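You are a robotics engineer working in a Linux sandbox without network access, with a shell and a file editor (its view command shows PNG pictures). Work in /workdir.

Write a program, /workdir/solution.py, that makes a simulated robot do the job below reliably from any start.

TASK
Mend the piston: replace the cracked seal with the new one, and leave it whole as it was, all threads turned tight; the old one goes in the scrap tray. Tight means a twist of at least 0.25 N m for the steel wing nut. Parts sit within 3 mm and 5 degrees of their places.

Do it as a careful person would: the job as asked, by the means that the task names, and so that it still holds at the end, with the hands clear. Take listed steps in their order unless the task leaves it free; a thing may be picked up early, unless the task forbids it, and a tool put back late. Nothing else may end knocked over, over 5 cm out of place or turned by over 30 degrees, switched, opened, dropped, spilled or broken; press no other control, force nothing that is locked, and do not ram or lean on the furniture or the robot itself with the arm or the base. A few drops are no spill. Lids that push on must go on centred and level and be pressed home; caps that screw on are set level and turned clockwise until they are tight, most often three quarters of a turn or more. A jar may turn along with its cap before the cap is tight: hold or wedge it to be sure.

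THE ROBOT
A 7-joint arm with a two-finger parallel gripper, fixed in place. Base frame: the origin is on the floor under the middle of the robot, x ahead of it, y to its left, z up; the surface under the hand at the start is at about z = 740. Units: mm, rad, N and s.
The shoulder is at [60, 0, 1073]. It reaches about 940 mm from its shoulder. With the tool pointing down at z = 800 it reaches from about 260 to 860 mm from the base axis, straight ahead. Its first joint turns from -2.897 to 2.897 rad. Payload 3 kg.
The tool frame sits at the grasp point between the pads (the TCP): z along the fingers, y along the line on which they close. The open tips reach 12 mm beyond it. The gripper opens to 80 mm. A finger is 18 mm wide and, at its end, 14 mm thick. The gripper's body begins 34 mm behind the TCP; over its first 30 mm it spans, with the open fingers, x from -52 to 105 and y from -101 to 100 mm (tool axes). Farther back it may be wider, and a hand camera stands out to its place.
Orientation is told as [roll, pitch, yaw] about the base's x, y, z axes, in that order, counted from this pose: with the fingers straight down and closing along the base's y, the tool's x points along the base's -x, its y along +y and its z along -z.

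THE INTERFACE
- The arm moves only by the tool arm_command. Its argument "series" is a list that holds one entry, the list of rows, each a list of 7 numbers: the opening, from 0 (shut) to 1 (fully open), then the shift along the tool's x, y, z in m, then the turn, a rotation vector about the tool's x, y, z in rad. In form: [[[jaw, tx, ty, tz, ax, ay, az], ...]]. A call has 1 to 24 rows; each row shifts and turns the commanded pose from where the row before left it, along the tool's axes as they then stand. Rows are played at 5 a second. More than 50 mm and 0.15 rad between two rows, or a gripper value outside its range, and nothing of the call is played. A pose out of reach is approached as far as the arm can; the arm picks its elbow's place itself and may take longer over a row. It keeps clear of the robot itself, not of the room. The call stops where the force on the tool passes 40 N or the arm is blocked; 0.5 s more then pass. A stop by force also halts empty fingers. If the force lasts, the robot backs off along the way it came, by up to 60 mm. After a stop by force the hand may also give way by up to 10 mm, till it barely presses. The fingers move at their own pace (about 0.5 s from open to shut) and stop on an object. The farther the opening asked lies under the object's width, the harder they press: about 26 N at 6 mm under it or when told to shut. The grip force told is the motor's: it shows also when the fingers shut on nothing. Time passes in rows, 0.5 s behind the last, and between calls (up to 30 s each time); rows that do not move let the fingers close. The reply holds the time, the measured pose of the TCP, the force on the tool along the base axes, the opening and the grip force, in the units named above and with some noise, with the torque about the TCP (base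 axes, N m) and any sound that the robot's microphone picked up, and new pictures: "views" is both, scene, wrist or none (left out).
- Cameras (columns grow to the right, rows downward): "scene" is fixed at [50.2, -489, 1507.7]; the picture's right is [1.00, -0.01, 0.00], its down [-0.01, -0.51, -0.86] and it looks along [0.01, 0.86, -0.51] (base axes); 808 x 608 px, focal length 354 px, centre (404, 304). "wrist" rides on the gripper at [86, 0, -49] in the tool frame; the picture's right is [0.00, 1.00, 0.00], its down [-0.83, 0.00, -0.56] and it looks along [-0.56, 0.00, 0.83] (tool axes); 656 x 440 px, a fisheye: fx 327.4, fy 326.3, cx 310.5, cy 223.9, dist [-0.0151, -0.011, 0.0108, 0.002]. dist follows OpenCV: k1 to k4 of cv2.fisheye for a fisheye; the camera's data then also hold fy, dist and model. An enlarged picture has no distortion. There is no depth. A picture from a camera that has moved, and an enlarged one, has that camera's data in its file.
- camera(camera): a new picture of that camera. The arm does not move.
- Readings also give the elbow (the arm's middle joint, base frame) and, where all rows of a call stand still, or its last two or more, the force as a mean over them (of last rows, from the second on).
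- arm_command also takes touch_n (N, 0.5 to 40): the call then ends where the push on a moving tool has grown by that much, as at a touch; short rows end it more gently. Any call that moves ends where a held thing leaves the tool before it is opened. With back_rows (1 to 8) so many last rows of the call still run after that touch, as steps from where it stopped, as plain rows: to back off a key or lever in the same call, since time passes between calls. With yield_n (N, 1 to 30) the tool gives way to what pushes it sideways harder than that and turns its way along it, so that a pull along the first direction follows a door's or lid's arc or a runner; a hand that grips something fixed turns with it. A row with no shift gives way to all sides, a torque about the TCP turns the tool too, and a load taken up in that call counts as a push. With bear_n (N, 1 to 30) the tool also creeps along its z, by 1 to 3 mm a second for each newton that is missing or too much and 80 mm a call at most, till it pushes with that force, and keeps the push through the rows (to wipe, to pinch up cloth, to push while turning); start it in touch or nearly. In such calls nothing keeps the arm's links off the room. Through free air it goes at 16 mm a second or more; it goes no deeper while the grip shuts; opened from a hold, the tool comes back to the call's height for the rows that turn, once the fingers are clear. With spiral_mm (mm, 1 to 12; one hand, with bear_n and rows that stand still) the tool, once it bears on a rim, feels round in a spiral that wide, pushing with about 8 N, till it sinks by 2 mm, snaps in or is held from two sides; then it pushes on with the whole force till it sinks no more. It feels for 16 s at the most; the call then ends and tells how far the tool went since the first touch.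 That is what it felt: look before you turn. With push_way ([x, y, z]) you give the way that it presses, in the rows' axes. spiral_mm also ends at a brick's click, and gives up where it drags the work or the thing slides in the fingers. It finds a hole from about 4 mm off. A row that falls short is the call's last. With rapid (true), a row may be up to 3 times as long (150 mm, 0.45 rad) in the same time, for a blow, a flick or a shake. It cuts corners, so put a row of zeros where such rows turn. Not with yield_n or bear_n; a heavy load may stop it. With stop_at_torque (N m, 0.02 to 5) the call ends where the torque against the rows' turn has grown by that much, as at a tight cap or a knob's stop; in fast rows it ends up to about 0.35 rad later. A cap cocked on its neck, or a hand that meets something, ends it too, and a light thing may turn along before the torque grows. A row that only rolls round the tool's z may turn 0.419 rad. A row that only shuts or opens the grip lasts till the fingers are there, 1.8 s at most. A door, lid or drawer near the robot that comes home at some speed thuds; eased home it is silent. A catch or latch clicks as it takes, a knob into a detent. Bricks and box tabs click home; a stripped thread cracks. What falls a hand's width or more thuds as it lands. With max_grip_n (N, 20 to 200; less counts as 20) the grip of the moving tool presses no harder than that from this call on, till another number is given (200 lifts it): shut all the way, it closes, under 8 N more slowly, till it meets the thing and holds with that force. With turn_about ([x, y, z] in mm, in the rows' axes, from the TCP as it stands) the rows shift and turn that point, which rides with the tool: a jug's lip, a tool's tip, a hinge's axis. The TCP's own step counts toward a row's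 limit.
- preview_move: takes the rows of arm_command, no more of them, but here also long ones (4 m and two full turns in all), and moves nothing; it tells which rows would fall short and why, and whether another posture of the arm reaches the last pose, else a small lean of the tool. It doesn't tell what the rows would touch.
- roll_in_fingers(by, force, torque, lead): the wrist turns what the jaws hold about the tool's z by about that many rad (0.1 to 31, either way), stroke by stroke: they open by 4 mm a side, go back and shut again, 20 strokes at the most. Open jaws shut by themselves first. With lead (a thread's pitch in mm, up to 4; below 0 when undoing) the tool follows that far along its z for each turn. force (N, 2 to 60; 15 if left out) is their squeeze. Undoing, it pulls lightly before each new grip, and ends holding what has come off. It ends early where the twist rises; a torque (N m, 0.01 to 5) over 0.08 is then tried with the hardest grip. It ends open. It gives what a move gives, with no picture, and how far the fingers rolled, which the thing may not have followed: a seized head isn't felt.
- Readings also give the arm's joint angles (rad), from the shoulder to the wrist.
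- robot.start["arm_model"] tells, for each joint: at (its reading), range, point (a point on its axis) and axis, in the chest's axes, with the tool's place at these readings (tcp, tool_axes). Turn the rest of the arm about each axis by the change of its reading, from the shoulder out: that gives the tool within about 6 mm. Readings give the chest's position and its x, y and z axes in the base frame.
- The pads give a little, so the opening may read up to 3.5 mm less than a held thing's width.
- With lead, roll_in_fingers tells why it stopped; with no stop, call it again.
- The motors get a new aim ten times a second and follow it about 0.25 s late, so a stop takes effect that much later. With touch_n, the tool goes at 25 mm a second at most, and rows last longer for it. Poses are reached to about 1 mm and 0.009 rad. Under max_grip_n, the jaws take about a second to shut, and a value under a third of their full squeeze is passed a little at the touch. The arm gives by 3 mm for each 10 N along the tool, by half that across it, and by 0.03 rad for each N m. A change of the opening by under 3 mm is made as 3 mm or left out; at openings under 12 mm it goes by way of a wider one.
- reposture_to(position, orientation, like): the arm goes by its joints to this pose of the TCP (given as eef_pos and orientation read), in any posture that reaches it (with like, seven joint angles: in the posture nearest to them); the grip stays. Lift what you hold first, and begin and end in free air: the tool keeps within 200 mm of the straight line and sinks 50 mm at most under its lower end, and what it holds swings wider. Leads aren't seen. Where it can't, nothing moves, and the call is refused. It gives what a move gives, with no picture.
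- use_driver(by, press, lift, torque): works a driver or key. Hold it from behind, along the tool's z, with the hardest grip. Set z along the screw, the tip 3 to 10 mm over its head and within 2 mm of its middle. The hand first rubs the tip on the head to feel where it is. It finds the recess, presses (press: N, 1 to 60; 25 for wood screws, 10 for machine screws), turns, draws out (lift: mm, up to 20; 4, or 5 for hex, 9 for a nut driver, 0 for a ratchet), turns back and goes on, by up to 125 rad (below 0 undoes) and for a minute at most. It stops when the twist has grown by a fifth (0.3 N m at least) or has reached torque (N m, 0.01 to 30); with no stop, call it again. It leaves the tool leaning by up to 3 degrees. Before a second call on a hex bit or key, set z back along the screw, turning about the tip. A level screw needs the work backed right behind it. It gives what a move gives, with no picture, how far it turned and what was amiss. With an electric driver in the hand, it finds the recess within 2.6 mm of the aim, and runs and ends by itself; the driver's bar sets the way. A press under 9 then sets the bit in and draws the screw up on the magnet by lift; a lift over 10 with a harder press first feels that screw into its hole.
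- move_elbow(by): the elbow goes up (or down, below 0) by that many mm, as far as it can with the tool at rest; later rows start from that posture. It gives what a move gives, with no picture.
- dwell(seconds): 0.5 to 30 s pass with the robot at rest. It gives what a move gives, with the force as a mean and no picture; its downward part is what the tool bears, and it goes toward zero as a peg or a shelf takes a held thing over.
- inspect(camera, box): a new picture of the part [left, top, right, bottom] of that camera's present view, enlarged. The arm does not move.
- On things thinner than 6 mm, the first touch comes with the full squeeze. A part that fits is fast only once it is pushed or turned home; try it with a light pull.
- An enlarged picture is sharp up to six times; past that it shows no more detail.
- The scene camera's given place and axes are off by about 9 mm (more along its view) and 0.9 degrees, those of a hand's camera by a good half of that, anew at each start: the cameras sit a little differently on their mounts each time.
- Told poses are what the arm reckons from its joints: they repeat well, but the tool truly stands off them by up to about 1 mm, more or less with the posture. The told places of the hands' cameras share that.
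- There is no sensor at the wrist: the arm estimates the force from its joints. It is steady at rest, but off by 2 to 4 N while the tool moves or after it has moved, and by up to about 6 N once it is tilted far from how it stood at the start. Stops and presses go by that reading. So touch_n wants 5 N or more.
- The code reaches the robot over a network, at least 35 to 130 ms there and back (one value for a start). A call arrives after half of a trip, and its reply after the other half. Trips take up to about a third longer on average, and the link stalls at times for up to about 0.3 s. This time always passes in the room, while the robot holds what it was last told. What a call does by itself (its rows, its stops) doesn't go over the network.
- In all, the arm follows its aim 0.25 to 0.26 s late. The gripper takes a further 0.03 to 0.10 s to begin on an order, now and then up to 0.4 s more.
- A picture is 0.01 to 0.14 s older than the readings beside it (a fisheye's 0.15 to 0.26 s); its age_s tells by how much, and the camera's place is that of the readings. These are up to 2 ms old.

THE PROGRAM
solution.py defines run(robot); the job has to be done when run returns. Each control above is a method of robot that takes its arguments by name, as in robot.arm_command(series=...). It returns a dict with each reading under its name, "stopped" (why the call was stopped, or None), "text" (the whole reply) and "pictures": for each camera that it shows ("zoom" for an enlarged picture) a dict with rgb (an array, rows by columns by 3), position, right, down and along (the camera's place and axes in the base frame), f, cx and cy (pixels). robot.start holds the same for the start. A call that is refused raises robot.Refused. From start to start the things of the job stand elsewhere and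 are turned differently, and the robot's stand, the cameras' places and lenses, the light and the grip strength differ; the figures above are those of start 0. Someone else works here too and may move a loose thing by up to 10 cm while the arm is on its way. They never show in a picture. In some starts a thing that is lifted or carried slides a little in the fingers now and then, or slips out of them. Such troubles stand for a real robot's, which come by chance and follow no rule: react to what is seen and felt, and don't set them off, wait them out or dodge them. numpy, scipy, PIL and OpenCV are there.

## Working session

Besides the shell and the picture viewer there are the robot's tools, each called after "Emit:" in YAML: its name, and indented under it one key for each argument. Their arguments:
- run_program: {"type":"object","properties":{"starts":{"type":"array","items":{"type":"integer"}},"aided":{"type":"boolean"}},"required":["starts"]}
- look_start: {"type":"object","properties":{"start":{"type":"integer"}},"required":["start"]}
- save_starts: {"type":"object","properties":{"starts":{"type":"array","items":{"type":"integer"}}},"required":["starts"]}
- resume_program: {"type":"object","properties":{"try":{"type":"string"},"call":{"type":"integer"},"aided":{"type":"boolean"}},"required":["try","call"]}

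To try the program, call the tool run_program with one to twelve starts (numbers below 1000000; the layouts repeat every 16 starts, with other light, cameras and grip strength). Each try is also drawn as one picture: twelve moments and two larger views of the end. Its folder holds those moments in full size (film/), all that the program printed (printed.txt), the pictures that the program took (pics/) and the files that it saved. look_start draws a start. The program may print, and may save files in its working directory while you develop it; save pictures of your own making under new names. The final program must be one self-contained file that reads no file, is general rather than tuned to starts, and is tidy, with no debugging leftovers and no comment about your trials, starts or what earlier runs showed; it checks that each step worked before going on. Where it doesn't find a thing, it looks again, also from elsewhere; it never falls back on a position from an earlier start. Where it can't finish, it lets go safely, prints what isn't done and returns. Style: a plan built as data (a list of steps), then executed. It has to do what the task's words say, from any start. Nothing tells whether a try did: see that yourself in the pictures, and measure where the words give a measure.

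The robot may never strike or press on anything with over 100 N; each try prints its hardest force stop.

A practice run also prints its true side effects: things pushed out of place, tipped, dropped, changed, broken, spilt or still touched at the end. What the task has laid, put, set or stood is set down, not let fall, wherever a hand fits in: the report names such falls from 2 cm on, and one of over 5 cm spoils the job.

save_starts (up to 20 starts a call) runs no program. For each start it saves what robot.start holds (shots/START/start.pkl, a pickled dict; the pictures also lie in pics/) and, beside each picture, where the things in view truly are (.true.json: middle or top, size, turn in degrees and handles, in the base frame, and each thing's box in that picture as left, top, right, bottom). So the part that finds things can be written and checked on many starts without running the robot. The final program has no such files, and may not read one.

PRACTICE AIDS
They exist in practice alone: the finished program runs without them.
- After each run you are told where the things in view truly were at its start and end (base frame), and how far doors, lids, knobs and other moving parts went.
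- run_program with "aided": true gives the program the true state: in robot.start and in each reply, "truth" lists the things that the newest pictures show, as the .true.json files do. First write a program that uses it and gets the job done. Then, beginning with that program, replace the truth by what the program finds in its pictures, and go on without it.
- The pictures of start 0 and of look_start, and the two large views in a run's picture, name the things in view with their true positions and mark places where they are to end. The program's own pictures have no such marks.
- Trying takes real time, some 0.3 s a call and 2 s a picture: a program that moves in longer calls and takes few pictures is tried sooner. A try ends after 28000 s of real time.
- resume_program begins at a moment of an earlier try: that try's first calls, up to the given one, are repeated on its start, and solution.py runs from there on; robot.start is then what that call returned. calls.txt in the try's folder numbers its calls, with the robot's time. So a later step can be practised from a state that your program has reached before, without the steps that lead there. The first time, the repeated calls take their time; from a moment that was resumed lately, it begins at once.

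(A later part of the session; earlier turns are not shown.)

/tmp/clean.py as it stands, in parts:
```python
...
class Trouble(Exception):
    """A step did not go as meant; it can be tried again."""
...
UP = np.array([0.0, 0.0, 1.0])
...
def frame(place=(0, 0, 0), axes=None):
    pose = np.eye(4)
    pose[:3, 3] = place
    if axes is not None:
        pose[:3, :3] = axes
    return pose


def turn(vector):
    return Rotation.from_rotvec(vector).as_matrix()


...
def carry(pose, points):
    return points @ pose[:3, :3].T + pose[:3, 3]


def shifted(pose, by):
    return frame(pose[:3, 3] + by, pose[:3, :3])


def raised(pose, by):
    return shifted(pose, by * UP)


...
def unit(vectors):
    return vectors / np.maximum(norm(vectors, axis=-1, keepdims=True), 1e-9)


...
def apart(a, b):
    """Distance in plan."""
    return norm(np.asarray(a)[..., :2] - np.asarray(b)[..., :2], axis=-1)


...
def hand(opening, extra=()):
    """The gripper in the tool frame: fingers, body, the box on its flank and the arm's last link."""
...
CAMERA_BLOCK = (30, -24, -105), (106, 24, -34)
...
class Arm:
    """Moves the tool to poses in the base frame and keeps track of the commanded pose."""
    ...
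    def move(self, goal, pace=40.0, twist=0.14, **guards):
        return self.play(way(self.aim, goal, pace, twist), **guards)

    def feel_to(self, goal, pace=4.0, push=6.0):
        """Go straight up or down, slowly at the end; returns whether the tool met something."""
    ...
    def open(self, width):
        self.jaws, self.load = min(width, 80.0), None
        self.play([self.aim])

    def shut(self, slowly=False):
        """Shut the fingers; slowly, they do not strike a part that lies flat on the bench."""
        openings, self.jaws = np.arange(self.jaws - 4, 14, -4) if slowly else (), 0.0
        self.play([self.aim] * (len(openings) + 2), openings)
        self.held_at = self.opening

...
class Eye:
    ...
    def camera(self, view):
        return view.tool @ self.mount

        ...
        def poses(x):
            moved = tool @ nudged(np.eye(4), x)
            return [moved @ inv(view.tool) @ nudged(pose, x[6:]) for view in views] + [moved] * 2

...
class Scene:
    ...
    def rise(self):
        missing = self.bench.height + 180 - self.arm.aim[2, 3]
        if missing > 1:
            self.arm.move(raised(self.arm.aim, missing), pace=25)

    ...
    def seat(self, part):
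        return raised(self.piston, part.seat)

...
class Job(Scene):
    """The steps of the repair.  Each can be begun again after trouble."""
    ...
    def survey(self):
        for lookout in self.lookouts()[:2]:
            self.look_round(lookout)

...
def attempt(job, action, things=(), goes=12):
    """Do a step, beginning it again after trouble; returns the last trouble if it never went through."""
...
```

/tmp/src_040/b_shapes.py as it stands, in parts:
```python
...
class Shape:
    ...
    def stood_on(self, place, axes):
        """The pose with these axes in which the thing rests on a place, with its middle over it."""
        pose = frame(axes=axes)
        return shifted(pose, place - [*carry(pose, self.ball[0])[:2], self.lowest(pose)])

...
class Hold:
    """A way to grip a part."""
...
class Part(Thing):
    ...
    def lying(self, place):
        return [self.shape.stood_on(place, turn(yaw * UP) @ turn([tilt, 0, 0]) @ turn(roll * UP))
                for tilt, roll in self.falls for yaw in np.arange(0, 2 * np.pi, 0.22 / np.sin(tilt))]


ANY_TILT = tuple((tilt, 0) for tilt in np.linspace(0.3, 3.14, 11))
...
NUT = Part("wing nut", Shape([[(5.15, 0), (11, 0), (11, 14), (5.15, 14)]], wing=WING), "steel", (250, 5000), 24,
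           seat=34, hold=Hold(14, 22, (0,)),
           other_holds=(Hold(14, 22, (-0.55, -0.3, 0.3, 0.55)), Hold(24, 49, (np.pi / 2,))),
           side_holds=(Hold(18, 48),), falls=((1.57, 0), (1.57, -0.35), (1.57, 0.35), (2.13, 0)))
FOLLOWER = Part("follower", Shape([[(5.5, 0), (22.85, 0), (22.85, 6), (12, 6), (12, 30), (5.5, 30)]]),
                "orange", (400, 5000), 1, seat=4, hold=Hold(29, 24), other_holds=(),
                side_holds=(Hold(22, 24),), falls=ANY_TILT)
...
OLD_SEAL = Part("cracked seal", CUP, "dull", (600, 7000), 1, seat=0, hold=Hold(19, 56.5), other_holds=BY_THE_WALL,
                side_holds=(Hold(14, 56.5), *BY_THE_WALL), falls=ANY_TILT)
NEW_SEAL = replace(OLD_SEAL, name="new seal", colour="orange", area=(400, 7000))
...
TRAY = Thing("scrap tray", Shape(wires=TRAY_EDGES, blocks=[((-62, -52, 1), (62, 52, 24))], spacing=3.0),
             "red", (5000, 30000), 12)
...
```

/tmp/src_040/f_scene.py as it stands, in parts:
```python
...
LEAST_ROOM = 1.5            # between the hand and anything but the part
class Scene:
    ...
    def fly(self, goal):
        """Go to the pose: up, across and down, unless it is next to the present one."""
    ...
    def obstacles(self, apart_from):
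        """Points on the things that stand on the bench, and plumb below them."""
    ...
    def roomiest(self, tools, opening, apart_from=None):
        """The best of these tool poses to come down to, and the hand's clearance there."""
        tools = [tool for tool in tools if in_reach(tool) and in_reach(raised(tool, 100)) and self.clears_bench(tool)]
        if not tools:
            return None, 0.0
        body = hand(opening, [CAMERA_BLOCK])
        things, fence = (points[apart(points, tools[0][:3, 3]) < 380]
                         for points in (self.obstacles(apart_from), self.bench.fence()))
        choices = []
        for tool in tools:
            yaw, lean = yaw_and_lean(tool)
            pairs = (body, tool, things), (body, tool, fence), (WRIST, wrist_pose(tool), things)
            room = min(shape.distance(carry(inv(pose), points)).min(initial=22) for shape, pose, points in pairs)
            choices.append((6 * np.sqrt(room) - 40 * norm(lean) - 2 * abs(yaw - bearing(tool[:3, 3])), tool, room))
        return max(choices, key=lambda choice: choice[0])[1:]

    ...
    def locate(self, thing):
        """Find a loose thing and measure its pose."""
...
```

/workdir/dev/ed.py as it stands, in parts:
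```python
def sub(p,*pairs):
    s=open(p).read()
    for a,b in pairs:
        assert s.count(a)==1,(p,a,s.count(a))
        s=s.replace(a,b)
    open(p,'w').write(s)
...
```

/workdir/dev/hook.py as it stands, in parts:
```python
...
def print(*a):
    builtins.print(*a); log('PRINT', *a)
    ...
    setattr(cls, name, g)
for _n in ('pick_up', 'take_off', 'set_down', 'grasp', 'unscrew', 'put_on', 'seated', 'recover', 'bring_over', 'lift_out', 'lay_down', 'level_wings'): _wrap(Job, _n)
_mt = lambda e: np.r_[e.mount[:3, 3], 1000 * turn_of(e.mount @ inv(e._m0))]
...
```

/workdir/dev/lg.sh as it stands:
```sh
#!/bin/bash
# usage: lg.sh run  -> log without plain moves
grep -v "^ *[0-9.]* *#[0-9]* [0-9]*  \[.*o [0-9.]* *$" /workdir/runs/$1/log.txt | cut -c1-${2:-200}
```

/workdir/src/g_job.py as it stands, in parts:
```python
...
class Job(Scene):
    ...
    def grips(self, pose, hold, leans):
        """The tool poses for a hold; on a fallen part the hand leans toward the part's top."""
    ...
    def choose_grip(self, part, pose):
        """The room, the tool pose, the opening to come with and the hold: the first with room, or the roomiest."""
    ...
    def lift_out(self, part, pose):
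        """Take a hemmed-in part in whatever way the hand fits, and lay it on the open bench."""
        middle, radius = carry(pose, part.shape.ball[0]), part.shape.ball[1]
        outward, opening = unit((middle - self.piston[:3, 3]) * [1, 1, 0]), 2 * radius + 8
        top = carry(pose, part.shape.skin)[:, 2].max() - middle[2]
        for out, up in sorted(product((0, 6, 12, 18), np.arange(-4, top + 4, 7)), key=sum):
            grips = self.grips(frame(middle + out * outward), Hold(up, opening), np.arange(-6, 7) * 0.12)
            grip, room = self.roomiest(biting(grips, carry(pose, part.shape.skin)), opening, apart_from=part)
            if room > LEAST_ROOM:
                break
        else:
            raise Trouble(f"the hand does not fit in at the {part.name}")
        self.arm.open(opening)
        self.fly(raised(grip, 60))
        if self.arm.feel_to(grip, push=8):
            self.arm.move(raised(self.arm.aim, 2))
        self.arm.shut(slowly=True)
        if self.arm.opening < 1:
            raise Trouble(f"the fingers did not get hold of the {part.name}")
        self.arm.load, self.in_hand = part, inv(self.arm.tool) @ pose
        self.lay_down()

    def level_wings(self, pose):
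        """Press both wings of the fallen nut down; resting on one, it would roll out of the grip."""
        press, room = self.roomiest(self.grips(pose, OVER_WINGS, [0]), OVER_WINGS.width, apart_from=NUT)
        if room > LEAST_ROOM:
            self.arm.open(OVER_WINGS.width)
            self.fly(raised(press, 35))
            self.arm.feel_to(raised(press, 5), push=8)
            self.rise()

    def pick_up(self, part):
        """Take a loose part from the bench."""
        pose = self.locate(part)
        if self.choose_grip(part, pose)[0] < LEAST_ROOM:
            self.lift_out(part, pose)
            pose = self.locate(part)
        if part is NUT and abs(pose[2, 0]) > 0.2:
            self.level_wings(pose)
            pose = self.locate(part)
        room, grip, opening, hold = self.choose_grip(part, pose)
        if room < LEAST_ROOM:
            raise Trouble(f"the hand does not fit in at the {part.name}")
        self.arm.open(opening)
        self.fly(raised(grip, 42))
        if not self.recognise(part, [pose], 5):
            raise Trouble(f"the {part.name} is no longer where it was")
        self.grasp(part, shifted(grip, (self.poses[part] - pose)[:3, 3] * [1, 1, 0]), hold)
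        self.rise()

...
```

View /tmp/v.png

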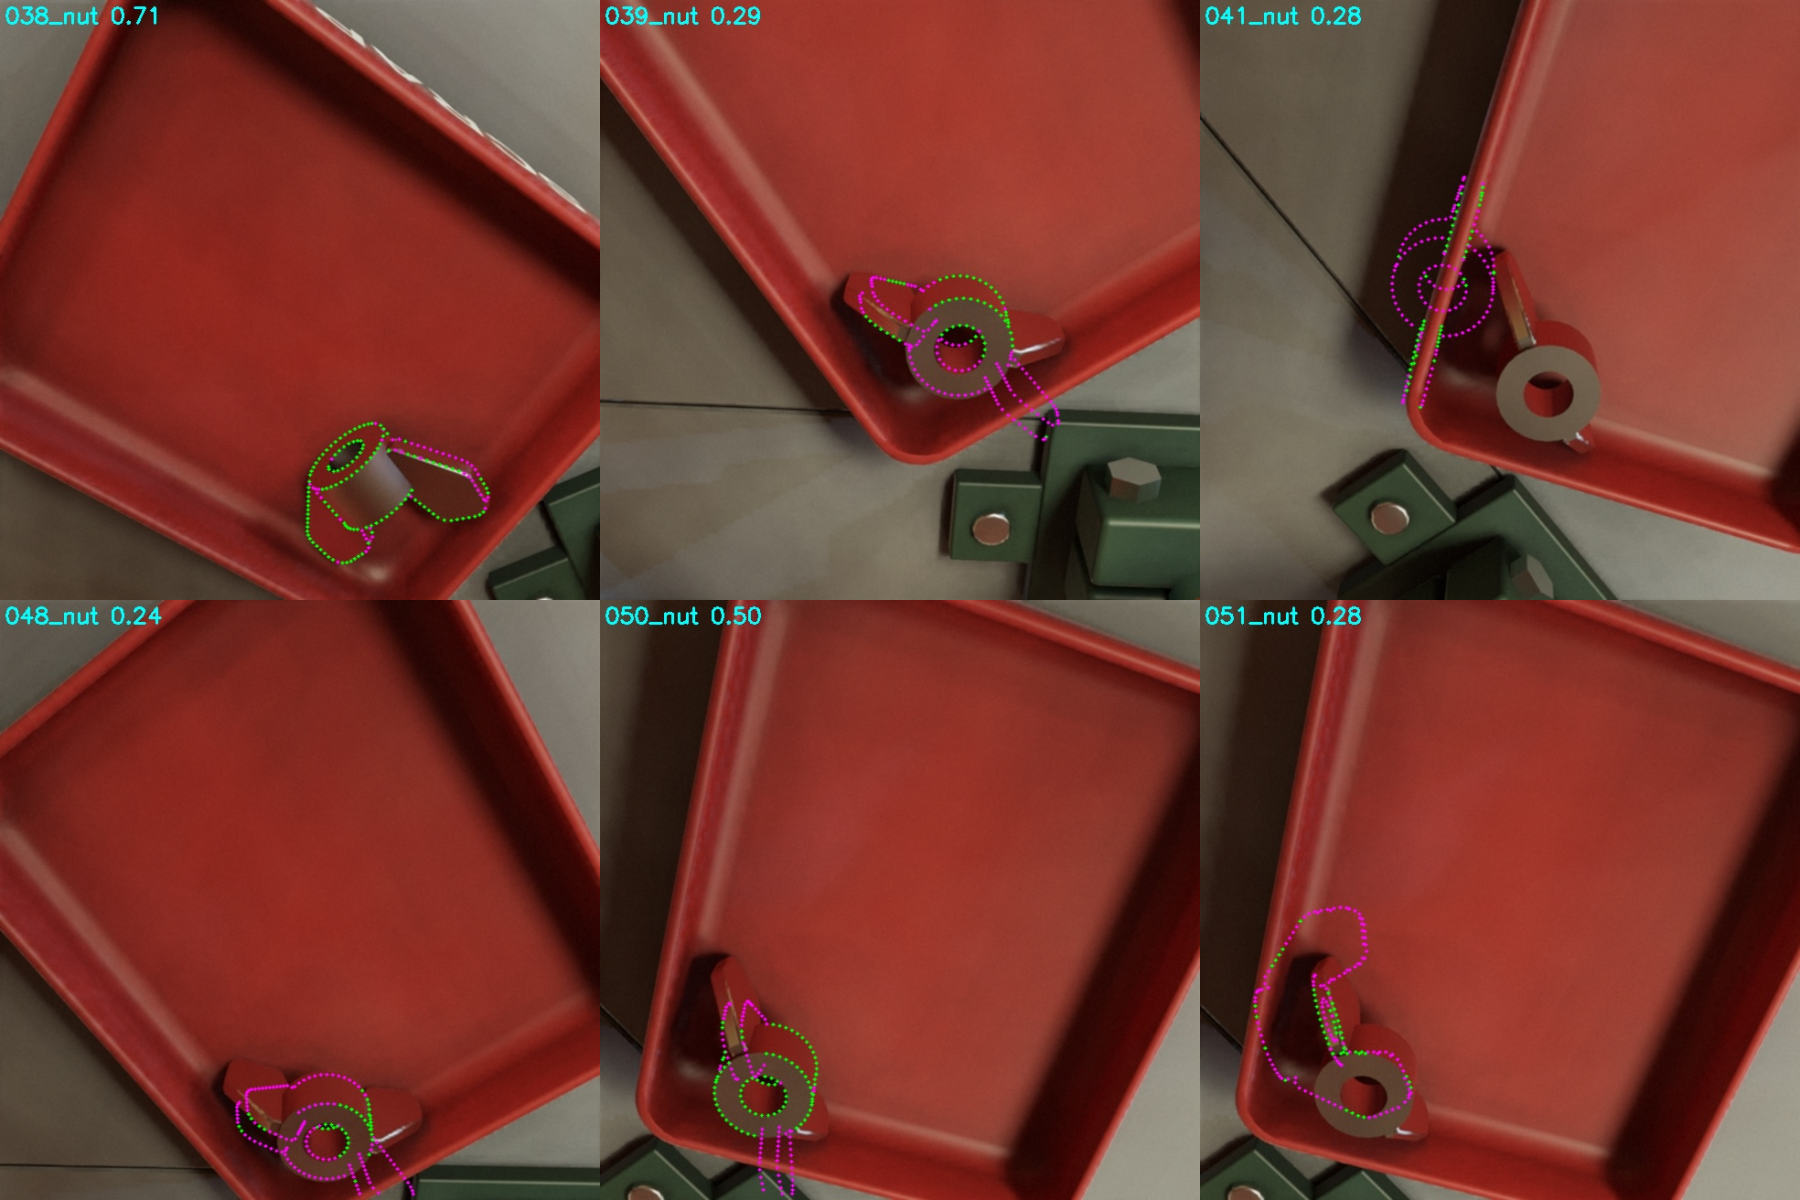

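```bash
cd /workdir; ls dev; ls -t dev/*.py | head -12; for f in $(grep -l "def run" dev/*.py | grep -v hook | xargs ls -t | head -3); do echo "--- $f"; cat $f | head -70; done; sed -n 148,158p runs/048_start4012/calls.txt; grep -E "align_on |roomiest|_tray|_cup" runs/048_start4012/log.txt | head -12 | cut -c1-200
```

```text
base.py
build.sh
cal1.pkl
calib0.py
calib1.py
calib2.py
calib3.py
e1.py
e2.py
e3.py
e4.py
e5.py
e6.py
e7.py
e8.py
ed.py
h.py
hook.py
lg.sh
m1.py
mm.py
mounts.pkl
slips.py
t1.py
t10.py
t11.py
t12.py
t13.py
t14.py
t15.py
t16.py
t17.py
t18.py
t19.py
t2.py
t20.py
t21.py
t22.py
t3.py
t30.py
t31.py
t32.py
t4.py
t40.py
t41.py
t5.py
t6.py
t7.py
t8.py
t9.py
x_askew.py
x_drop.py
x_lay.py
x_lie.py
x_lie0.py
x_nut.py
x_rim.py
x_sp.py
x_state.py
dev/hook.py
dev/t41.py
dev/t40.py
dev/t32.py
dev/x_askew.py
dev/t31.py
dev/t30.py
dev/x_drop.py
dev/t22.py
dev/t21.py
dev/t20.py
dev/x_rim.py
--- dev/x_askew.py

_run3 = run
def run(robot):
    global ASKEW
    ASKEW = (0.5, -0.3) if robot.start['eef_pos'][1] > 100 else (-0.3, 0.5)
    print('askew', ASKEW)
    _run3(robot)
--- dev/e8.py
def run(robot):
    a = Arm(robot)
    T = truth(robot.start)
    P = np.array(T['steel wing nut']['centre']); S = np.array(T['new seal']['centre'])
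    yaw = np.radians(T['steel wing nut']['yaw'] + 90)
    u = np.array([np.cos(yaw), np.sin(yaw), 0])
    a.go([*(P - 250*u)[:2], 1100], ori(yaw), still=1); a.pic('over')
    a.go([*(P - 230*u)[:2], 950], ori(yaw), still=1); a.pic('fl', [120, 280, 260, 420]); a.pic('fr', [400, 280, 540, 420])
    a.go(a.p, jaw=0.4, still=2); a.pic('fm', [210, 240, 410, 440])
    k = 0
    for dy, pitch, h, back in ((0,0,930,0), (-1.57,0,930,0), (1.57,0,930,0), (0,0,900,0), (0,0,980,-30), (0,-0.5,900,50), (0,0.3,930,-20)):
        a.go([*(P - back*u)[:2], h], ori(yaw+dy*0.5, pitch) if abs(dy) > 1 else ori(yaw, pitch), jaw=1)
        a.go(a.p, ori(yaw+dy, pitch), still=1); zoom(a, 'p%d' % k, P - [0,0,20], 100 if h < 940 else 70); k += 1
        if abs(dy) > 1: a.go(a.p, ori(yaw))
    a.go([*(P - 150*u)[:2], 950], ori(yaw), still=1); zoom(a, 's0', S, 60)
    if robot.start['eef_pos'][1] < 100 and robot.start['eef_pos'][0] < 390:
        sc = robot.start['pictures']['scene']
        X = np.array([520, 430, 1130.])
        for i, yw in enumerate((0.6, 2.2, 3.7)):
            a.go(X, ori(yw), still=1)
            c = project(sc, X + [0,0,60])
            z = robot.inspect(camera='scene', box=[int(c[0]-130), int(c[1]-130), int(c[0]+130), int(c[1]+130)])['pictures']['zoom']
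            cv2.imwrite('hand%d.png' % i, z['rgb'][..., ::-1]); pickle.dump(dict(z, eef=a.r['eef_pos'], ori=a.r['orientation']), open('hand%d.pkl' % i, 'wb'))
        a.go(X, ori(2)); a.go([600, 0, 950], ori(0))
        for z in (759, 835, 900):
          for lean in (0, 0.15, 0.3, 0.5):
            lo, hi = 800, 1000
            for it in range(6):
                m = (lo+hi)/2
                d = a.R.T @ (np.array([m, 0, z]) - a.p)/1000; w = Rot.from_matrix(a.R.T @ ori(0, -lean)).as_rotvec()
                t = robot.preview_move(series=[[[1, *map(float, d), *map(float, w)]]])['text']
                if 'every row' in t: lo = m
                else: hi = m; last = t
            print('REACH', z, lean, lo - 60, last)
--- dev/e7.py
def run(robot):
    a = Arm(robot); a.jaw = 0.6
    P = np.array([693., 268.7, 864]); S = np.array([650., 134, 749]); yaw = np.pi/4; y0 = -np.pi/4
    Z = [0,0,0,0,0,0,0]
    def tr(*names):
        t = truth(robot.camera(camera='scene'))
        for n in names: print('   TRUE', t.get(n))
    u = np.array([np.cos(yaw), np.sin(yaw), 0]); v = np.array([-u[1], u[0], 0])
    F = P - 150*u + 150*v
    a.go([*a.p[:2], 900], jaw=1); a.go([*P[:2], 900], ori(yaw))
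    a.go([*P[:2], 849], step=15); a.go(a.p, jaw=0)
    a.go([*P[:2], 910], step=8)
    a.go([*F[:2], 910]); a.go([*F[:2], 785]); a.go([*F[:2], 760], step=3, touch_n=6)
    a.go(a.p, jaw=1)
    a.go([*F[:2], 810], still=1); zoom(a, 'folltable', [*F[:2], 754], 80); tr('brass follower')
    a.pic('fl', [120, 290, 250, 420]); a.pic('fr', [420, 290, 550, 420])
    a.go([*F[:2], 900]); a.go([*P[:2], 900])
    a.go([*P[:2], 835], step=10, touch_n=8); a.go(a.p, jaw=0, still=2); zoom(a, 'oldgrip', [*P[:2], 835], 130)
    for i in range(4):
        a.go(a.p + [0,0,2], still=2)
    tr('cracked seal', 'backing plate')
    a.go([*P[:2], 905], step=8, still=1); zoom(a, 'oldhand', a.p - [0,0,15], 130); tr('cracked seal', 'backing plate')
    a.go([523, 453, 905]); a.go([523, 453, 785]); a.go([523, 453, 750], step=3, touch_n=6)
    a.go(a.p, jaw=0.9); a.go([523, 453, 905], still=1); tr('cracked seal', 'scrap tray'); zoom(a, 'tray', [523, 453, 750], 150)
    a.go([*P[:2], 905], jaw=1, still=1); zoom(a, 'bare', [*P[:2], 835], 90)
    a.go([*S[:2], 905]); a.go([*S[:2], 800], still=1); zoom(a, 'newtable', S, 90)
    a.go([*S[:2], 759], step=10); a.go(a.p, jaw=0, still=2); a.go([*S[:2], 905]); a.go([*P[:2], 905], still=1); zoom(a, 'newhand', a.p - [0,0,15], 130)
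    tr('new seal')
    a.go([*P[:2], 890], step=5); a.go([*P[:2], 830], step=3, touch_n=6); tr('new seal')
148 223.3 s arm_command
149 224.9 s arm_command
150 229.4 s arm_command
151 230.2 s arm_command
152 272.0 s arm_command
153 274.0 s arm_command
154 274.9 s arm_command
155 276.4 s arm_command
156 277.4 s dwell
157 277.5 s inspect
158 279.0 s inspect
  27.7   align_on [ 83.46   1.18 -46.48  -2.04   5.2    3.  ] [657.12 305.26 816.55] yaw 135.0 tilt 0.0
  35.5   roomiest [776.29 235.45 920.55] [ 0.32  0.   -0.    0.  ] room 22.0
  40.1   match 010_cup [810.83 248.65 740.77] yaw 1.8 tilt 0.0 share 0.94 moved [6.04 3.83 0.22] cpu 0.9
  45.5   roomiest [639.72 184.4  920.55] [ 0.31  0.   -0.    0.  ] room 22.0
  49.5   match 013_tray [633.3  185.73 740.77] yaw 74.4 tilt 0.0 share 0.83 moved [-6.43  1.33  0.23] cpu 0.8
 184.6   roomiest [657.9  305.1  920.55] [ 0.47  0.   -0.    0.  ] room 22.0
 187.5   roomiest [657.9  305.1  920.55] [ 1.37  0.   -0.    0.  ] room 22.0
 193.2   roomiest [690.97 276.56 920.55] [ 0.41  0.   -0.    0.  ] room 22.0
 199.8   roomiest [690.97 276.56 920.55] [ 1.31  0.   -0.    0.  ] room 22.0
 207.3   roomiest [633.3  185.73 920.55] [ 0.31  0.   -0.    0.  ] room 22.0
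 215.0   roomiest none
 215.0   roomiest none
```

```bash
cd /workdir; for f in dev/x_state.py dev/x_nut.py dev/x_lay.py dev/x_drop.py; do echo "--- $f"; cat $f; done
```

```text
--- dev/x_state.py

def resumed(robot, stack, nut):
    robot.start=dict(robot.start); robot.start['pictures']=robot.camera(camera='wrist')['pictures']
    job=Job(Arm(robot))
    job.eye.mount=np.array([[-0.004153, -0.828295, -0.560164, 86.651217], [0.999972, -0.007067, 0.003104, -1.425174], [-0.006605, -0.560136, 0.8283, -46.39267], [0.0, 0.0, 0.0, 1.0]])
    job.piston=np.array([[0.001912, -0.999998, 0.0, 779.685317], [0.999998, 0.001912, 0.0, -200.485582], [0.0, 0.0, 1.0, 816.279042], [0.0, 0.0, 0.0, 1.0]]); job.bench.height=job.piston[2,3]-76
    job.stack=stack; job.poses.update({p:job.seat(p) for p in stack}); job.poses[NUT]=frame(nut)
    job.rise(); job.survey()
    return job
--- dev/x_nut.py

def _run(robot):
    robot.start=dict(robot.start); robot.start['pictures']=robot.camera(camera='wrist')['pictures']
    job=Job(Arm(robot)); arm=job.arm
    arm.jaws=0; arm.play([arm.aim]); start=arm.aim; c=start[:3,3]
    print('pull', arm.feel_to(raised(start,11),1.5,8), arm.tool[:3,3]); arm.feel_to(start)
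    print('pull 15', arm.feel_to(raised(start,11),1.5,15), arm.tool[:3,3]); arm.feel_to(start)
    print('ccw', arm.move(spun(start,c,0.5),twist=0.1,stop_at_torque=0.4), arm.twist())
    arm.open(66); arm.move(start); arm.shut()
    for a in (0.3,0.6):
        print('cw', arm.move(spun(start,c,-a),twist=0.1), arm.twist())
        print('ccw', arm.move(spun(start,c,0.4),twist=0.1,stop_at_torque=0.4), arm.twist())
        s=arm.aim
        r=arm.feel_to(raised(s,11),1.5,8); print('pull', r, arm.tool[:3,3])
        if not r: return
        arm.feel_to(s); arm.open(66); arm.move(start); arm.shut()
--- dev/x_lay.py

def lay(job, part, hold, pick_lean, lean):
    if part in job.stack: job.set_aside(part)
    pose = job.locate(part)
    grips = [g for g in job.grips(pose, hold, [pick_lean])]
    grip, room = job.roomiest(grips, hold.width + 20, part)
    job.arm.open(hold.width + 20)
    job.fly(raised(grip, 42)); job.grasp(part, grip, hold); job.rise(); job.check_grip()
    spot = job.free_spot()
    job.fly(job.vantage(spot, 0, 200)); job.look_round()
    yaw = bearing(spot) + 1.57
    tool = tool_pose(spot, yaw, -lean * heading(yaw + np.pi / 2))
    low = part.shape.lowest(tool @ job.in_hand)
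    tool = raised(tool, spot[2] + 3 - low)
    tool = raised(tool, max(0, job.bench.height + 6 - carry(tool, OVERHANGS)[:, 2].min()))
    job.fly(raised(tool, 40)); job.arm.move(tool, pace=6)
    job.poses[part] = frame(spot)
    job.arm.open(job.arm.opening + 30)
    job.arm.move(raised(job.arm.aim, 60), pace=12)
    job.rise()


def dump(job, part):
    job.hold(part)
    tray = job.locate(TRAY)
    job.fly(tool_pose(carry(tray, np.array([30., 22, 110])), bearing(tray[:3, 3])))
    job.poses[part] = frame(job.bench.places(job.arm.tool[:2, 3]))
    job.arm.open(80); job.rise()

PLAN[4:5] = [Step("lay nut", lay, (NUT, NUT.other_holds[1], 0.45, 1.1)), Step("nut", Job.set_aside, (NUT,)),
             Step("lay nut", lay, (NUT, NUT.other_holds[1], 0.7, 1.3)), Step("nut", Job.set_aside, (NUT,))]
PLAN[9:9] = [Step("dump cup", dump, (OLD_SEAL,))]
--- dev/x_drop.py

_rng = np.random.default_rng(int(time.time()))
def dump(job, part):
    if part in job.stack: job.take_off(part)
    job.hold_square(part)
    r, a = _rng.uniform(3, 36), bearing(job.piston[:3, 3]) + np.pi + _rng.uniform(-1.5, 1.5)
    place = job.piston[:3, 3] + r * heading(a) + (ROD_TOP + _rng.uniform(22, 40)) * UP
    job.fly(job.placing(place, bearing(place) + _rng.uniform(-.5, 1.5)))
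    job.arm.open(80); job.arm.settle(); job.eye.wide()
    log('DROPPED', part.name, 'r %.0f' % r, np.array(_S['truth'].get(next(n for n in _S['truth'] if part.name in n))[0]) - job.piston[:3, 3], _S['truth'].get(next(n for n in _S['truth'] if part.name in n))[1:])
    job.recover(Slip(part))

def fetch(job, part):
    job.hold_square(part)

def _loop(part, n): return [Step("dump", dump, (part,)), Step("fetch", fetch, (part,))] * n
_old = PLAN[:]
PLAN[:] = _old[:5] + _loop(NUT, 9) + _old[9:10]

_att2 = attempt
def attempt(job, action, things=(), goes=12): return _att2(job, action, things, min(goes, 4))
```

```bash
cd /workdir; python3 - <<'EOF'
import sys; sys.path.insert(0, 'dev')
from ed import sub
sub('src/b_shapes.py',
 ('''        return [self.shape.stood_on(place, turn(yaw * UP) @ turn([tilt, 0, 0]) @ turn(roll * UP))
                for tilt, roll in self.falls for yaw in np.arange(0, 2 * np.pi, 0.22 / np.sin(tilt))]
''', '''        return [self.shape.stood_on(place, turn(yaw * UP) @ turn([tilt, 0, 0]) @ turn(roll * UP))
                for tilt, roll in self.falls
                for yaw in np.arange(0, 2 * np.pi, 0.22 / (np.sin(tilt) if self.yaws == 1 else 1))]
'''),
 ('''           side_holds=(Hold(18, 48),), falls=((1.57, 0), (1.57, -0.35), (1.57, 0.35), (2.13, 0)))''',
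  '''           side_holds=(Hold(18, 48, (np.pi / 2,)),),
           falls=((1.57, 0), (1.57, -0.35), (1.57, 0.35), (2.13, 0), (3.14, 0)))'''))
EOF
cat > dev/x_4012.py <<'EOF'

def _run(robot):
    robot.start = dict(robot.start); robot.start['pictures'] = robot.camera(camera='wrist')['pictures']
    job = Job(Arm(robot))
    job.eye.mount = frame([83.46, 1.18, -46.48], turn(np.array([-2.04, 5.2, 3.]) / 1000) @ job.eye.mount[:3, :3])
    job.piston = frame([657.12, 305.26, 816.55], turn(np.radians(135) * UP)); job.bench.height = 740.55
    job.stack = [OLD_SEAL, FOLLOWER]; job.poses.update({p: job.seat(p) for p in job.stack})
    job.poses[NUT] = frame([670.2, 215.6, 740.55]); job.poses[NEW_SEAL] = frame([810.83, 248.65, 740.77])
    job.poses[TRAY] = frame([633.3, 185.73, 740.77], turn(np.radians(74.4) * UP))
    job.rise(); job.survey()
    print(attempt(job, Job.set_aside, (NUT,), goes=6))
EOF
dev/build.sh dev/x_4012.py
```

```text
1541 /tmp/clean.py
```

Emit:
resume_program:
  try: "048_start4012"
  call: 154
  aided: true

```text
start 4012: the program ran to its end; ended at 449 s after 76 calls; force stops 0; side effects: none; picture: runs/049_start4012/film.png
truly, at the start (base frame, mm): backing plate middle [658.0, 304.0, 813.0], turned -45.0 degrees; new seal middle [811.0, 248.0, 749.0], turned -21.0 degrees; brass follower middle [658.0, 304.0, 835.0], turned -45.0 degrees; steel wing nut middle [658.0, 304.0, 864.0], turned -45.0 degrees; cracked seal middle [658.0, 304.0, 825.0], turned -45.0 degrees; scrap tray top [634.0, 185.0, 744.0], turned -106.0 degrees; scrap tray middle [634.0, 185.0, 754.0], turned -106.0 degrees
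truly, at the end (base frame, mm): new seal middle [811.0, 248.0, 749.0], turned -21.0 degrees; steel wing nut middle [643.0, 213.0, 754.0], turned 142.0 degrees; scrap tray top [601.0, 198.0, 744.0], turned -129.0 degrees; scrap tray middle [601.0, 198.0, 754.0], turned -129.0 degrees; leaflet middle [847.0, 527.0, 873.0], turned -39.0 degrees
Trouble: the wing nut slipped out of the fingers.
Trouble: the fingers did not get hold of the wing nut.
Trouble: the fingers did not get hold of the wing nut.
Trouble: the fingers did not get hold of the wing nut.
Trouble: the fingers did not get hold of the wing nut.
Trouble: the fingers did not get hold of the wing nut.
the fingers did not get hold of the wing nut
```

```bash
cd /workdir; dev/lg.sh 049_start4012 200 | grep -v "TRUE \(new\|leaf\|crack\|brass\|back\)" | head -120; ls runs/049_start4012/*.jpg | tr '\n' ' '
```

```text
   0.0       TRUE steel wing nut [660.0, 221.0, 758.0] 124.0 180
   0.0       TRUE scrap tray [627.0, 183.0, 754.0] -99.0 0
 278.7   wide 1 [ 336.4  329.1 1090.8]
 282.3   wide 2 [ 489.8   31.2 1090.7]
 282.3 === STEP set_aside wing nut
 282.3 pick_up wing nut
 282.3   roomiest [670.2  215.6  920.55] [ 0.34  0.   -0.    0.  ] room 22.0
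 285.8   match 003_nut [662.87 222.39 749.87] yaw 147.0 tilt 0.0 share 0.32 moved [-7.33  6.79  9.32] cpu 1.3
 285.8   match 004_nut [660.33 221.32 772.18] yaw -56.1 tilt 179.8 share 0.87 moved [-9.87 -8.26 18.66] cpu 2.9
 285.8   roomiest [660.36 221.38 754.57] [ 0.59  0.21 -0.32  0.  ] room 0.0
 285.8   roomiest [660.36 221.38 754.57] [ 0.59  0.21 -0.32  0.  ] room 0.0
 285.8 lift_out wing nut 
 285.8   roomiest [660.35 221.37 754.21] [ 0.35  0.   -0.    0.  ] room 0.0
 285.8   roomiest [662.25 215.96 754.21] [ 1.92  0.   -0.    0.  ] room 0.4
 285.8   roomiest [660.35 221.37 761.21] [ 0.35  0.   -0.    0.  ] room 0.0
 285.8   roomiest [655.9  223.5  754.21] [ 0.34  0.   -0.    0.  ] room 0.0
 285.8   roomiest [662.25 215.96 761.21] [ 1.92  0.   -0.    0.  ] room 0.4
 285.8   roomiest [660.33 221.33 768.21] [-0.69  0.08  0.09 -0.  ] room 2.6
 297.2       TRUE steel wing nut [660.0, 220.0, 758.0] 124.0 180
 297.2       TRUE scrap tray [627.0, 183.0, 754.0] -100.0 0
 297.2       #15 19 {'touch_n': 8} [660.6, 222.2, 769.3] [-0.002, 0.124, -0.695] F [-0.3, 2.4, 1.3] Tz 0.25 o 60.8 
 301.6       TRUE steel wing nut [656.0, 222.0, 753.0] 144.0 123
 301.6       TRUE scrap tray [605.0, 199.0, 754.0] -126.0 0
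 324.4 lay_down
 324.4       TRUE steel wing nut [644.0, 212.0, 754.0] 142.0 90
 324.4       TRUE scrap tray [602.0, 197.0, 754.0] -129.0 0
 326.3 PRINT Trouble: the wing nut slipped out of the fingers.
 326.3 recover 
 327.3 pick_up wing nut
 327.3   roomiest [659.8  221.6  920.55] [ 0.35  0.   -0.    0.  ] room 22.0
 330.7   match 005_nut [664.35 189.58 740.26] yaw 53.4 tilt 0.0 share 0.23 moved [  4.55 -32.02  -0.29] cpu 1.7
 330.7   match 006_nut [635.31 201.75 754.29] yaw 142.3 tilt 90.1 share 0.78 moved [-24.49 -33.83   0.77] cpu 3.6
 330.7   roomiest none
 330.7   roomiest none
 330.7 lift_out wing nut 
 330.7   roomiest [642.6  216.27 753.05] [ 0.35  0.   -0.    0.  ] room 0.0
 330.7   roomiest [639.95 215.5  753.05] [ 0.34  0.   -0.    0.  ] room 0.0
 330.7   roomiest [643.21 214.6  757.27] [ 0.35  0.   -0.    0.  ] room 0.0
 330.7   roomiest [637.38 214.79 753.05] [ 0.33  0.   -0.    0.  ] room 0.0
 330.7   roomiest [640.54 213.84 757.27] [ 0.34  0.   -0.    0.  ] room 0.0
 330.7   roomiest [646.95 208.4  764.27] [ 0.61  0.   -0.    0.  ] room 2.0
 342.3       #26 19 {'touch_n': 8} [646.6, 209.0, 780.7] [-0.001, 0.0, 0.612] F [0.3, 1.7, 0.9] Tz 0.05 o 60.8 ['stopped in row 13: the force on the tool changed by as much as was asked; the commanded
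 349.7 PRINT Trouble: the fingers did not get hold of the wing nut.
 349.7 recover 
 352.4 pick_up wing nut
 352.4   roomiest [635.31 201.75 920.55] [ 0.84  0.   -0.    0.  ] room 22.0
 354.4   match 007_nut [664.49 192.27 744.82] yaw 51.3 tilt 0.0 share 0.20 moved [29.18 -9.47  4.27] cpu 1.7
 354.4   match 008_nut [635.3  202.1  755.04] yaw 142.3 tilt 89.7 share 0.83 moved [ -0.01 -13.62   1.52] cpu 3.8
 354.4   roomiest none
 354.4   roomiest none
 354.4 lift_out wing nut 
 354.4   roomiest [642.55 216.66 753.05] [ 0.35  0.   -0.    0.  ] room 0.0
 354.4   roomiest [639.89 215.9  753.05] [ 0.34  0.   -0.    0.  ] room 0.0
 354.4   roomiest [643.16 214.99 758.11] [ 0.35  0.   -0.    0.  ] room 0.0
 354.4   roomiest [637.31 215.18 753.05] [ 0.33  0.   -0.    0.  ] room 0.0
 354.4   roomiest [640.48 214.23 758.11] [ 0.34  0.   -0.    0.  ] room 0.0
 354.4   roomiest [646.94 208.73 765.11] [ 0.61  0.   -0.    0.  ] room 2.4
 366.6       TRUE steel wing nut [643.0, 213.0, 754.0] 142.0 90
 366.6       TRUE scrap tray [602.0, 198.0, 754.0] -129.0 0
 366.6       #38 19 {'touch_n': 8} [646.5, 209.1, 780.4] [0.0, 0.002, 0.614] F [-0.7, 0.9, -0.4] Tz -0.05 o 60.8 ['stopped in row 14: the force on the tool changed by as much as was asked; the command
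 374.2 PRINT Trouble: the fingers did not get hold of the wing nut.
 374.2 recover 
 376.9 pick_up wing nut
 376.9   roomiest [635.3  202.1  920.55] [ 0.04  0.   -0.    0.  ] room 22.0
 379.6   match 009_nut [661.41 187.99 740.85] yaw 53.4 tilt 0.0 share 0.22 moved [ 26.11 -14.11   0.3 ] cpu 1.7
 379.6   match 010_nut [635.14 202.55 754.08] yaw 142.1 tilt 89.5 share 0.76 moved [ -0.16 -13.53   0.56] cpu 3.8
 379.6   roomiest none
 379.6   roomiest none
 379.6 lift_out wing nut 
 379.6   roomiest [642.4  217.08 753.05] [ 0.35  0.   -0.    0.  ] room 0.0
 379.6   roomiest [639.73 216.3  753.05] [ 0.34  0.   -0.    0.  ] room 0.0
 379.6   roomiest [643.24 214.79 757.21] [ 0.35  0.   -0.    0.  ] room 0.0
 379.6   roomiest [637.13 215.57 753.05] [ 0.33  0.   -0.    0.  ] room 0.0
 379.6   roomiest [640.54 214.02 757.21] [ 0.34  0.   -0.    0.  ] room 0.0
 379.6   roomiest [646.73 209.25 764.21] [ 0.61  0.   -0.    0.  ] room 1.9
 392.4       #50 19 {'touch_n': 8} [646.4, 209.7, 780.5] [0.0, 0.002, 0.614] F [-0.5, 1.7, 0.3] Tz -0.07 o 60.8 ['stopped in row 14: the force on the tool changed by as much as was asked; the commande
 399.6 PRINT Trouble: the fingers did not get hold of the wing nut.
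 399.6 recover 
 402.3 pick_up wing nut
 402.3   roomiest [635.14 202.55 920.55] [ 0.34  0.   -0.    0.  ] room 22.0
 404.3   match 011_nut [663.3  191.25 740.78] yaw 51.6 tilt 0.0 share 0.20 moved [ 28.16 -11.3    0.23] cpu 1.6
 404.3   match 012_nut [634.9  202.49 753.74] yaw 142.0 tilt 89.6 share 0.79 moved [ -0.23 -14.03   0.21] cpu 3.8
 404.3   roomiest none
 404.3   roomiest none
 404.3 lift_out wing nut 
 404.3   roomiest [642.2  217.   753.05] [ 0.35  0.   -0.    0.  ] room 0.0
 404.3   roomiest [639.51 216.22 753.05] [ 0.34  0.   -0.    0.  ] room 0.0
 404.3   roomiest [642.82 215.32 756.82] [ 0.35  0.   -0.    0.  ] room 0.0
 404.3   roomiest [636.91 215.5  753.05] [ 0.33  0.   -0.    0.  ] room 0.0
 404.3   roomiest [640.11 214.55 756.82] [ 0.34  0.   -0.    0.  ] room 0.0
 404.3   roomiest [646.58 209.11 763.82] [ 0.61  0.   -0.    0.  ] room 1.6
 416.5       TRUE scrap tray [601.0, 198.0, 754.0] -129.0 0
 416.5       #62 19 {'touch_n': 8} [646.2, 209.5, 780.8] [0.0, 0.0, 0.609] F [0.6, 1.3, 0.5] Tz 0.06 o 60.8 ['stopped in row 13: the force on the tool changed by as much as was asked; the commanded po
 424.1 PRINT Trouble: the fingers did not get hold of the wing nut.
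 424.1 recover 
 426.8 pick_up wing nut
 426.8   roomiest [634.9  202.49 920.55] [ 0.59  0.   -0.    0.  ] room 22.0
 428.6   match 013_nut [661.44 191.23 744.98] yaw 51.4 tilt 0.0 share 0.21 moved [ 26.53 -11.26   4.43] cpu 1.6
 428.6   match 014_nut [634.36 202.59 754.34] yaw 142.2 tilt 89.5 share 0.86 moved [ -0.55 -13.87   0.81] cpu 3.9
 428.6   roomiest none
 428.6   roomiest none
 428.6 lift_out wing nut 
 428.6   roomiest [641.61 217.14 753.05] [ 0.35  0.   -0.    0.  ] room 0.0
 428.6   roomiest [638.89 216.34 753.05] [ 0.34  0.   -0.    0.  ] room 0.0
 428.6   roomiest [642.23 215.46 757.45] [ 0.35  0.   -0.    0.  ] room 0.0
 428.6   roomiest [636.25 215.61 753.05] [ 0.33  0.   -0.    0.  ] room 0.0
 428.6   roomiest [639.49 214.68 757.45] [ 0.34  0.   -0.    0.  ] room 0.0
 428.6   roomiest [646.   209.24 764.45] [ 0.61  0.   -0.    0.  ] room 2.2
 440.9       #74 19 {'touch_n': 8} [645.6, 210.0, 780.8] [0.0, 0.002, 0.609] F [-1.0, 0.4, 1.8] Tz 0.13 o 60.8 ['stopped in row 13: the force on the tool changed by as much as was asked; the commanded
 449.3 PRINT Trouble: the fingers did not get hold of the wing nut.
 449.3 PRINT the fingers did not get hold of the wing nut
 449.3 END
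runs/049_start4012/m003_nut.jpg runs/049_start4012/m004_nut.jpg runs/049_start4012/m005_nut.jpg runs/049_start4012/m006_nut.jpg runs/049_start4012/m007_nut.jpg runs/049_start4012/m008_nut.jpg runs/049_start4012/m009_nut.jpg runs/049_start4012/m010_nut.jpg runs/049_start4012/m011_nut.jpg runs/049_start4012/m012_nut.jpg runs/049_start4012/m013_nut.jpg runs/049_start4012/m014_nut.jpg runs/049_start4012/w001.jpg runs/049_start4012/w002.jpg 
```

```bash
cd /workdir; python3 - <<'EOF'
import sys; sys.path.insert(0, 'dev')
from ed import sub, between
sub('src/f_scene.py',
 ('''        body = hand(opening, [CAMERA_BLOCK])
''', '''        between_pads = (-9, -opening / 2, -6), (9, opening / 2, 12)
        body = hand(opening, [CAMERA_BLOCK, between_pads])
'''))
sub('src/g_job.py',
 ('''        else:
            raise Trouble(f"the hand does not fit in at the {part.name}")
        self.arm.open(opening)
        self.fly(raised(grip, 60))
''', '''        else:
            return self.drag_out(part, pose)
        self.arm.open(opening)
        self.fly(raised(grip, 60))
'''),
 ('''    def level_wings(self, pose):
''', '''    def drag_out(self, part, pose):
        """Put the fingertips on a part that no grip fits, and draw it away from what hems it in."""
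        points = carry(pose, part.shape.skin)
        top = points[points[:, 2] > points[:, 2].max() - 1.5].mean(0)
        gaps = (top - self.obstacles(apart_from=part)) * [1, 1, 0]
        away = unit((gaps / (norm(gaps, axis=1, keepdims=True) + 5) ** 4).sum(0))
        presses = self.grips(frame(top + 4 * away), Hold(12, 0), np.arange(-4, 5) * 0.12)
        press, room = self.roomiest(presses, 0, apart_from=part)
        if room < LEAST_ROOM:
            raise Trouble(f"the hand does not fit in at the {part.name}")
        self.arm.shut()
        self.fly(raised(press, 35))
        if self.arm.feel_to(raised(press, -5), push=5):
            self.arm.move(shifted(self.arm.aim, 22 * away), pace=3, touch_n=15)
        self.rise()

    def level_wings(self, pose):
'''),
 ('''        pose = self.locate(part)
        if self.choose_grip(part, pose)[0] < LEAST_ROOM:
''', '''        pose = self.locate(part)
        if apart(pose[:3, 3], self.poses[TRAY][:3, 3]) < 130:
            self.locate(TRAY)
        if self.choose_grip(part, pose)[0] < LEAST_ROOM:
'''))
s = open('dev/hook.py').read()
open('dev/hook.py', 'w').write(s.replace("'lift_out', 'lay_down'", "'lift_out', 'drag_out', 'lay_down'"))
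EOF
dev/build.sh dev/x_4012.py
```

```text
1560 /tmp/clean.py
```

Emit:
resume_program:
  try: "048_start4012"
  call: 154
  aided: true

```text
start 4012: the program ran to its end; ended at 560 s after 208 calls; force stops 0; side effects: none; picture: runs/050_start4012/film.png
truly, at the start (base frame, mm): backing plate middle [658.0, 304.0, 813.0], turned -45.0 degrees; new seal middle [811.0, 248.0, 749.0], turned -21.0 degrees; brass follower middle [658.0, 304.0, 835.0], turned -45.0 degrees; steel wing nut middle [658.0, 304.0, 864.0], turned -45.0 degrees; cracked seal middle [658.0, 304.0, 825.0], turned -45.0 degrees; scrap tray top [634.0, 185.0, 744.0], turned -106.0 degrees; scrap tray middle [634.0, 185.0, 754.0], turned -106.0 degrees
truly, at the end (base frame, mm): backing plate middle [658.0, 304.0, 813.0], turned -45.0 degrees; new seal middle [811.0, 248.0, 749.0], turned -21.0 degrees; brass follower middle [658.0, 304.0, 835.0], turned -45.0 degrees; steel wing nut middle [660.0, 221.0, 758.0], turned 124.0 degrees; cracked seal middle [658.0, 304.0, 825.0], turned -45.0 degrees; scrap tray top [627.0, 183.0, 744.0], turned -99.0 degrees
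Trouble: the scrap tray is nowhere to be seen.
Trouble: the scrap tray is nowhere to be seen.
Trouble: the scrap tray is nowhere to be seen.
Trouble: the scrap tray is nowhere to be seen.
Trouble: the scrap tray is nowhere to be seen.
Trouble: the scrap tray is nowhere to be seen.
the scrap tray is nowhere to be seen
```

Emit:
resume_program:
  try: "048_start4012"
  call: 146
  aided: true

```text
start 4012: the program ran to its end; ended at 552 s after 169 calls; force stops 0; side effects: none; picture: runs/051_start4012/film.png
truly, at the start (base frame, mm): backing plate middle [658.0, 304.0, 813.0], turned -45.0 degrees; new seal middle [811.0, 248.0, 749.0], turned -21.0 degrees; brass follower middle [658.0, 304.0, 835.0], turned -45.0 degrees; steel wing nut middle [658.0, 304.0, 864.0], turned -45.0 degrees; cracked seal middle [658.0, 304.0, 825.0], turned -45.0 degrees; scrap tray top [634.0, 185.0, 744.0], turned -106.0 degrees; scrap tray middle [634.0, 185.0, 754.0], turned -106.0 degrees
truly, at the end (base frame, mm): backing plate middle [658.0, 304.0, 813.0], turned -45.0 degrees; new seal middle [811.0, 248.0, 749.0], turned -21.0 degrees; brass follower middle [658.0, 304.0, 835.0], turned -45.0 degrees; steel wing nut middle [395.0, 519.0, 751.0], turned 83.0 degrees; cracked seal middle [658.0, 304.0, 825.0], turned -45.0 degrees; scrap tray top [635.0, 185.0, 744.0], turned -106.0 degrees; pump barrel middle [591.0, 852.0, 875.0], turned -65.0 degrees
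Trouble: the hand does not fit in at the wing nut.
Trouble: the hand does not fit in at the wing nut.
Trouble: the hand does not fit in at the wing nut.
Trouble: the wing nut slipped out of the fingers.
Trouble: the wing nut slipped out of the fingers.
Trouble: the wing nut slipped out of the fingers.
the wing nut slipped out of the fingers
```

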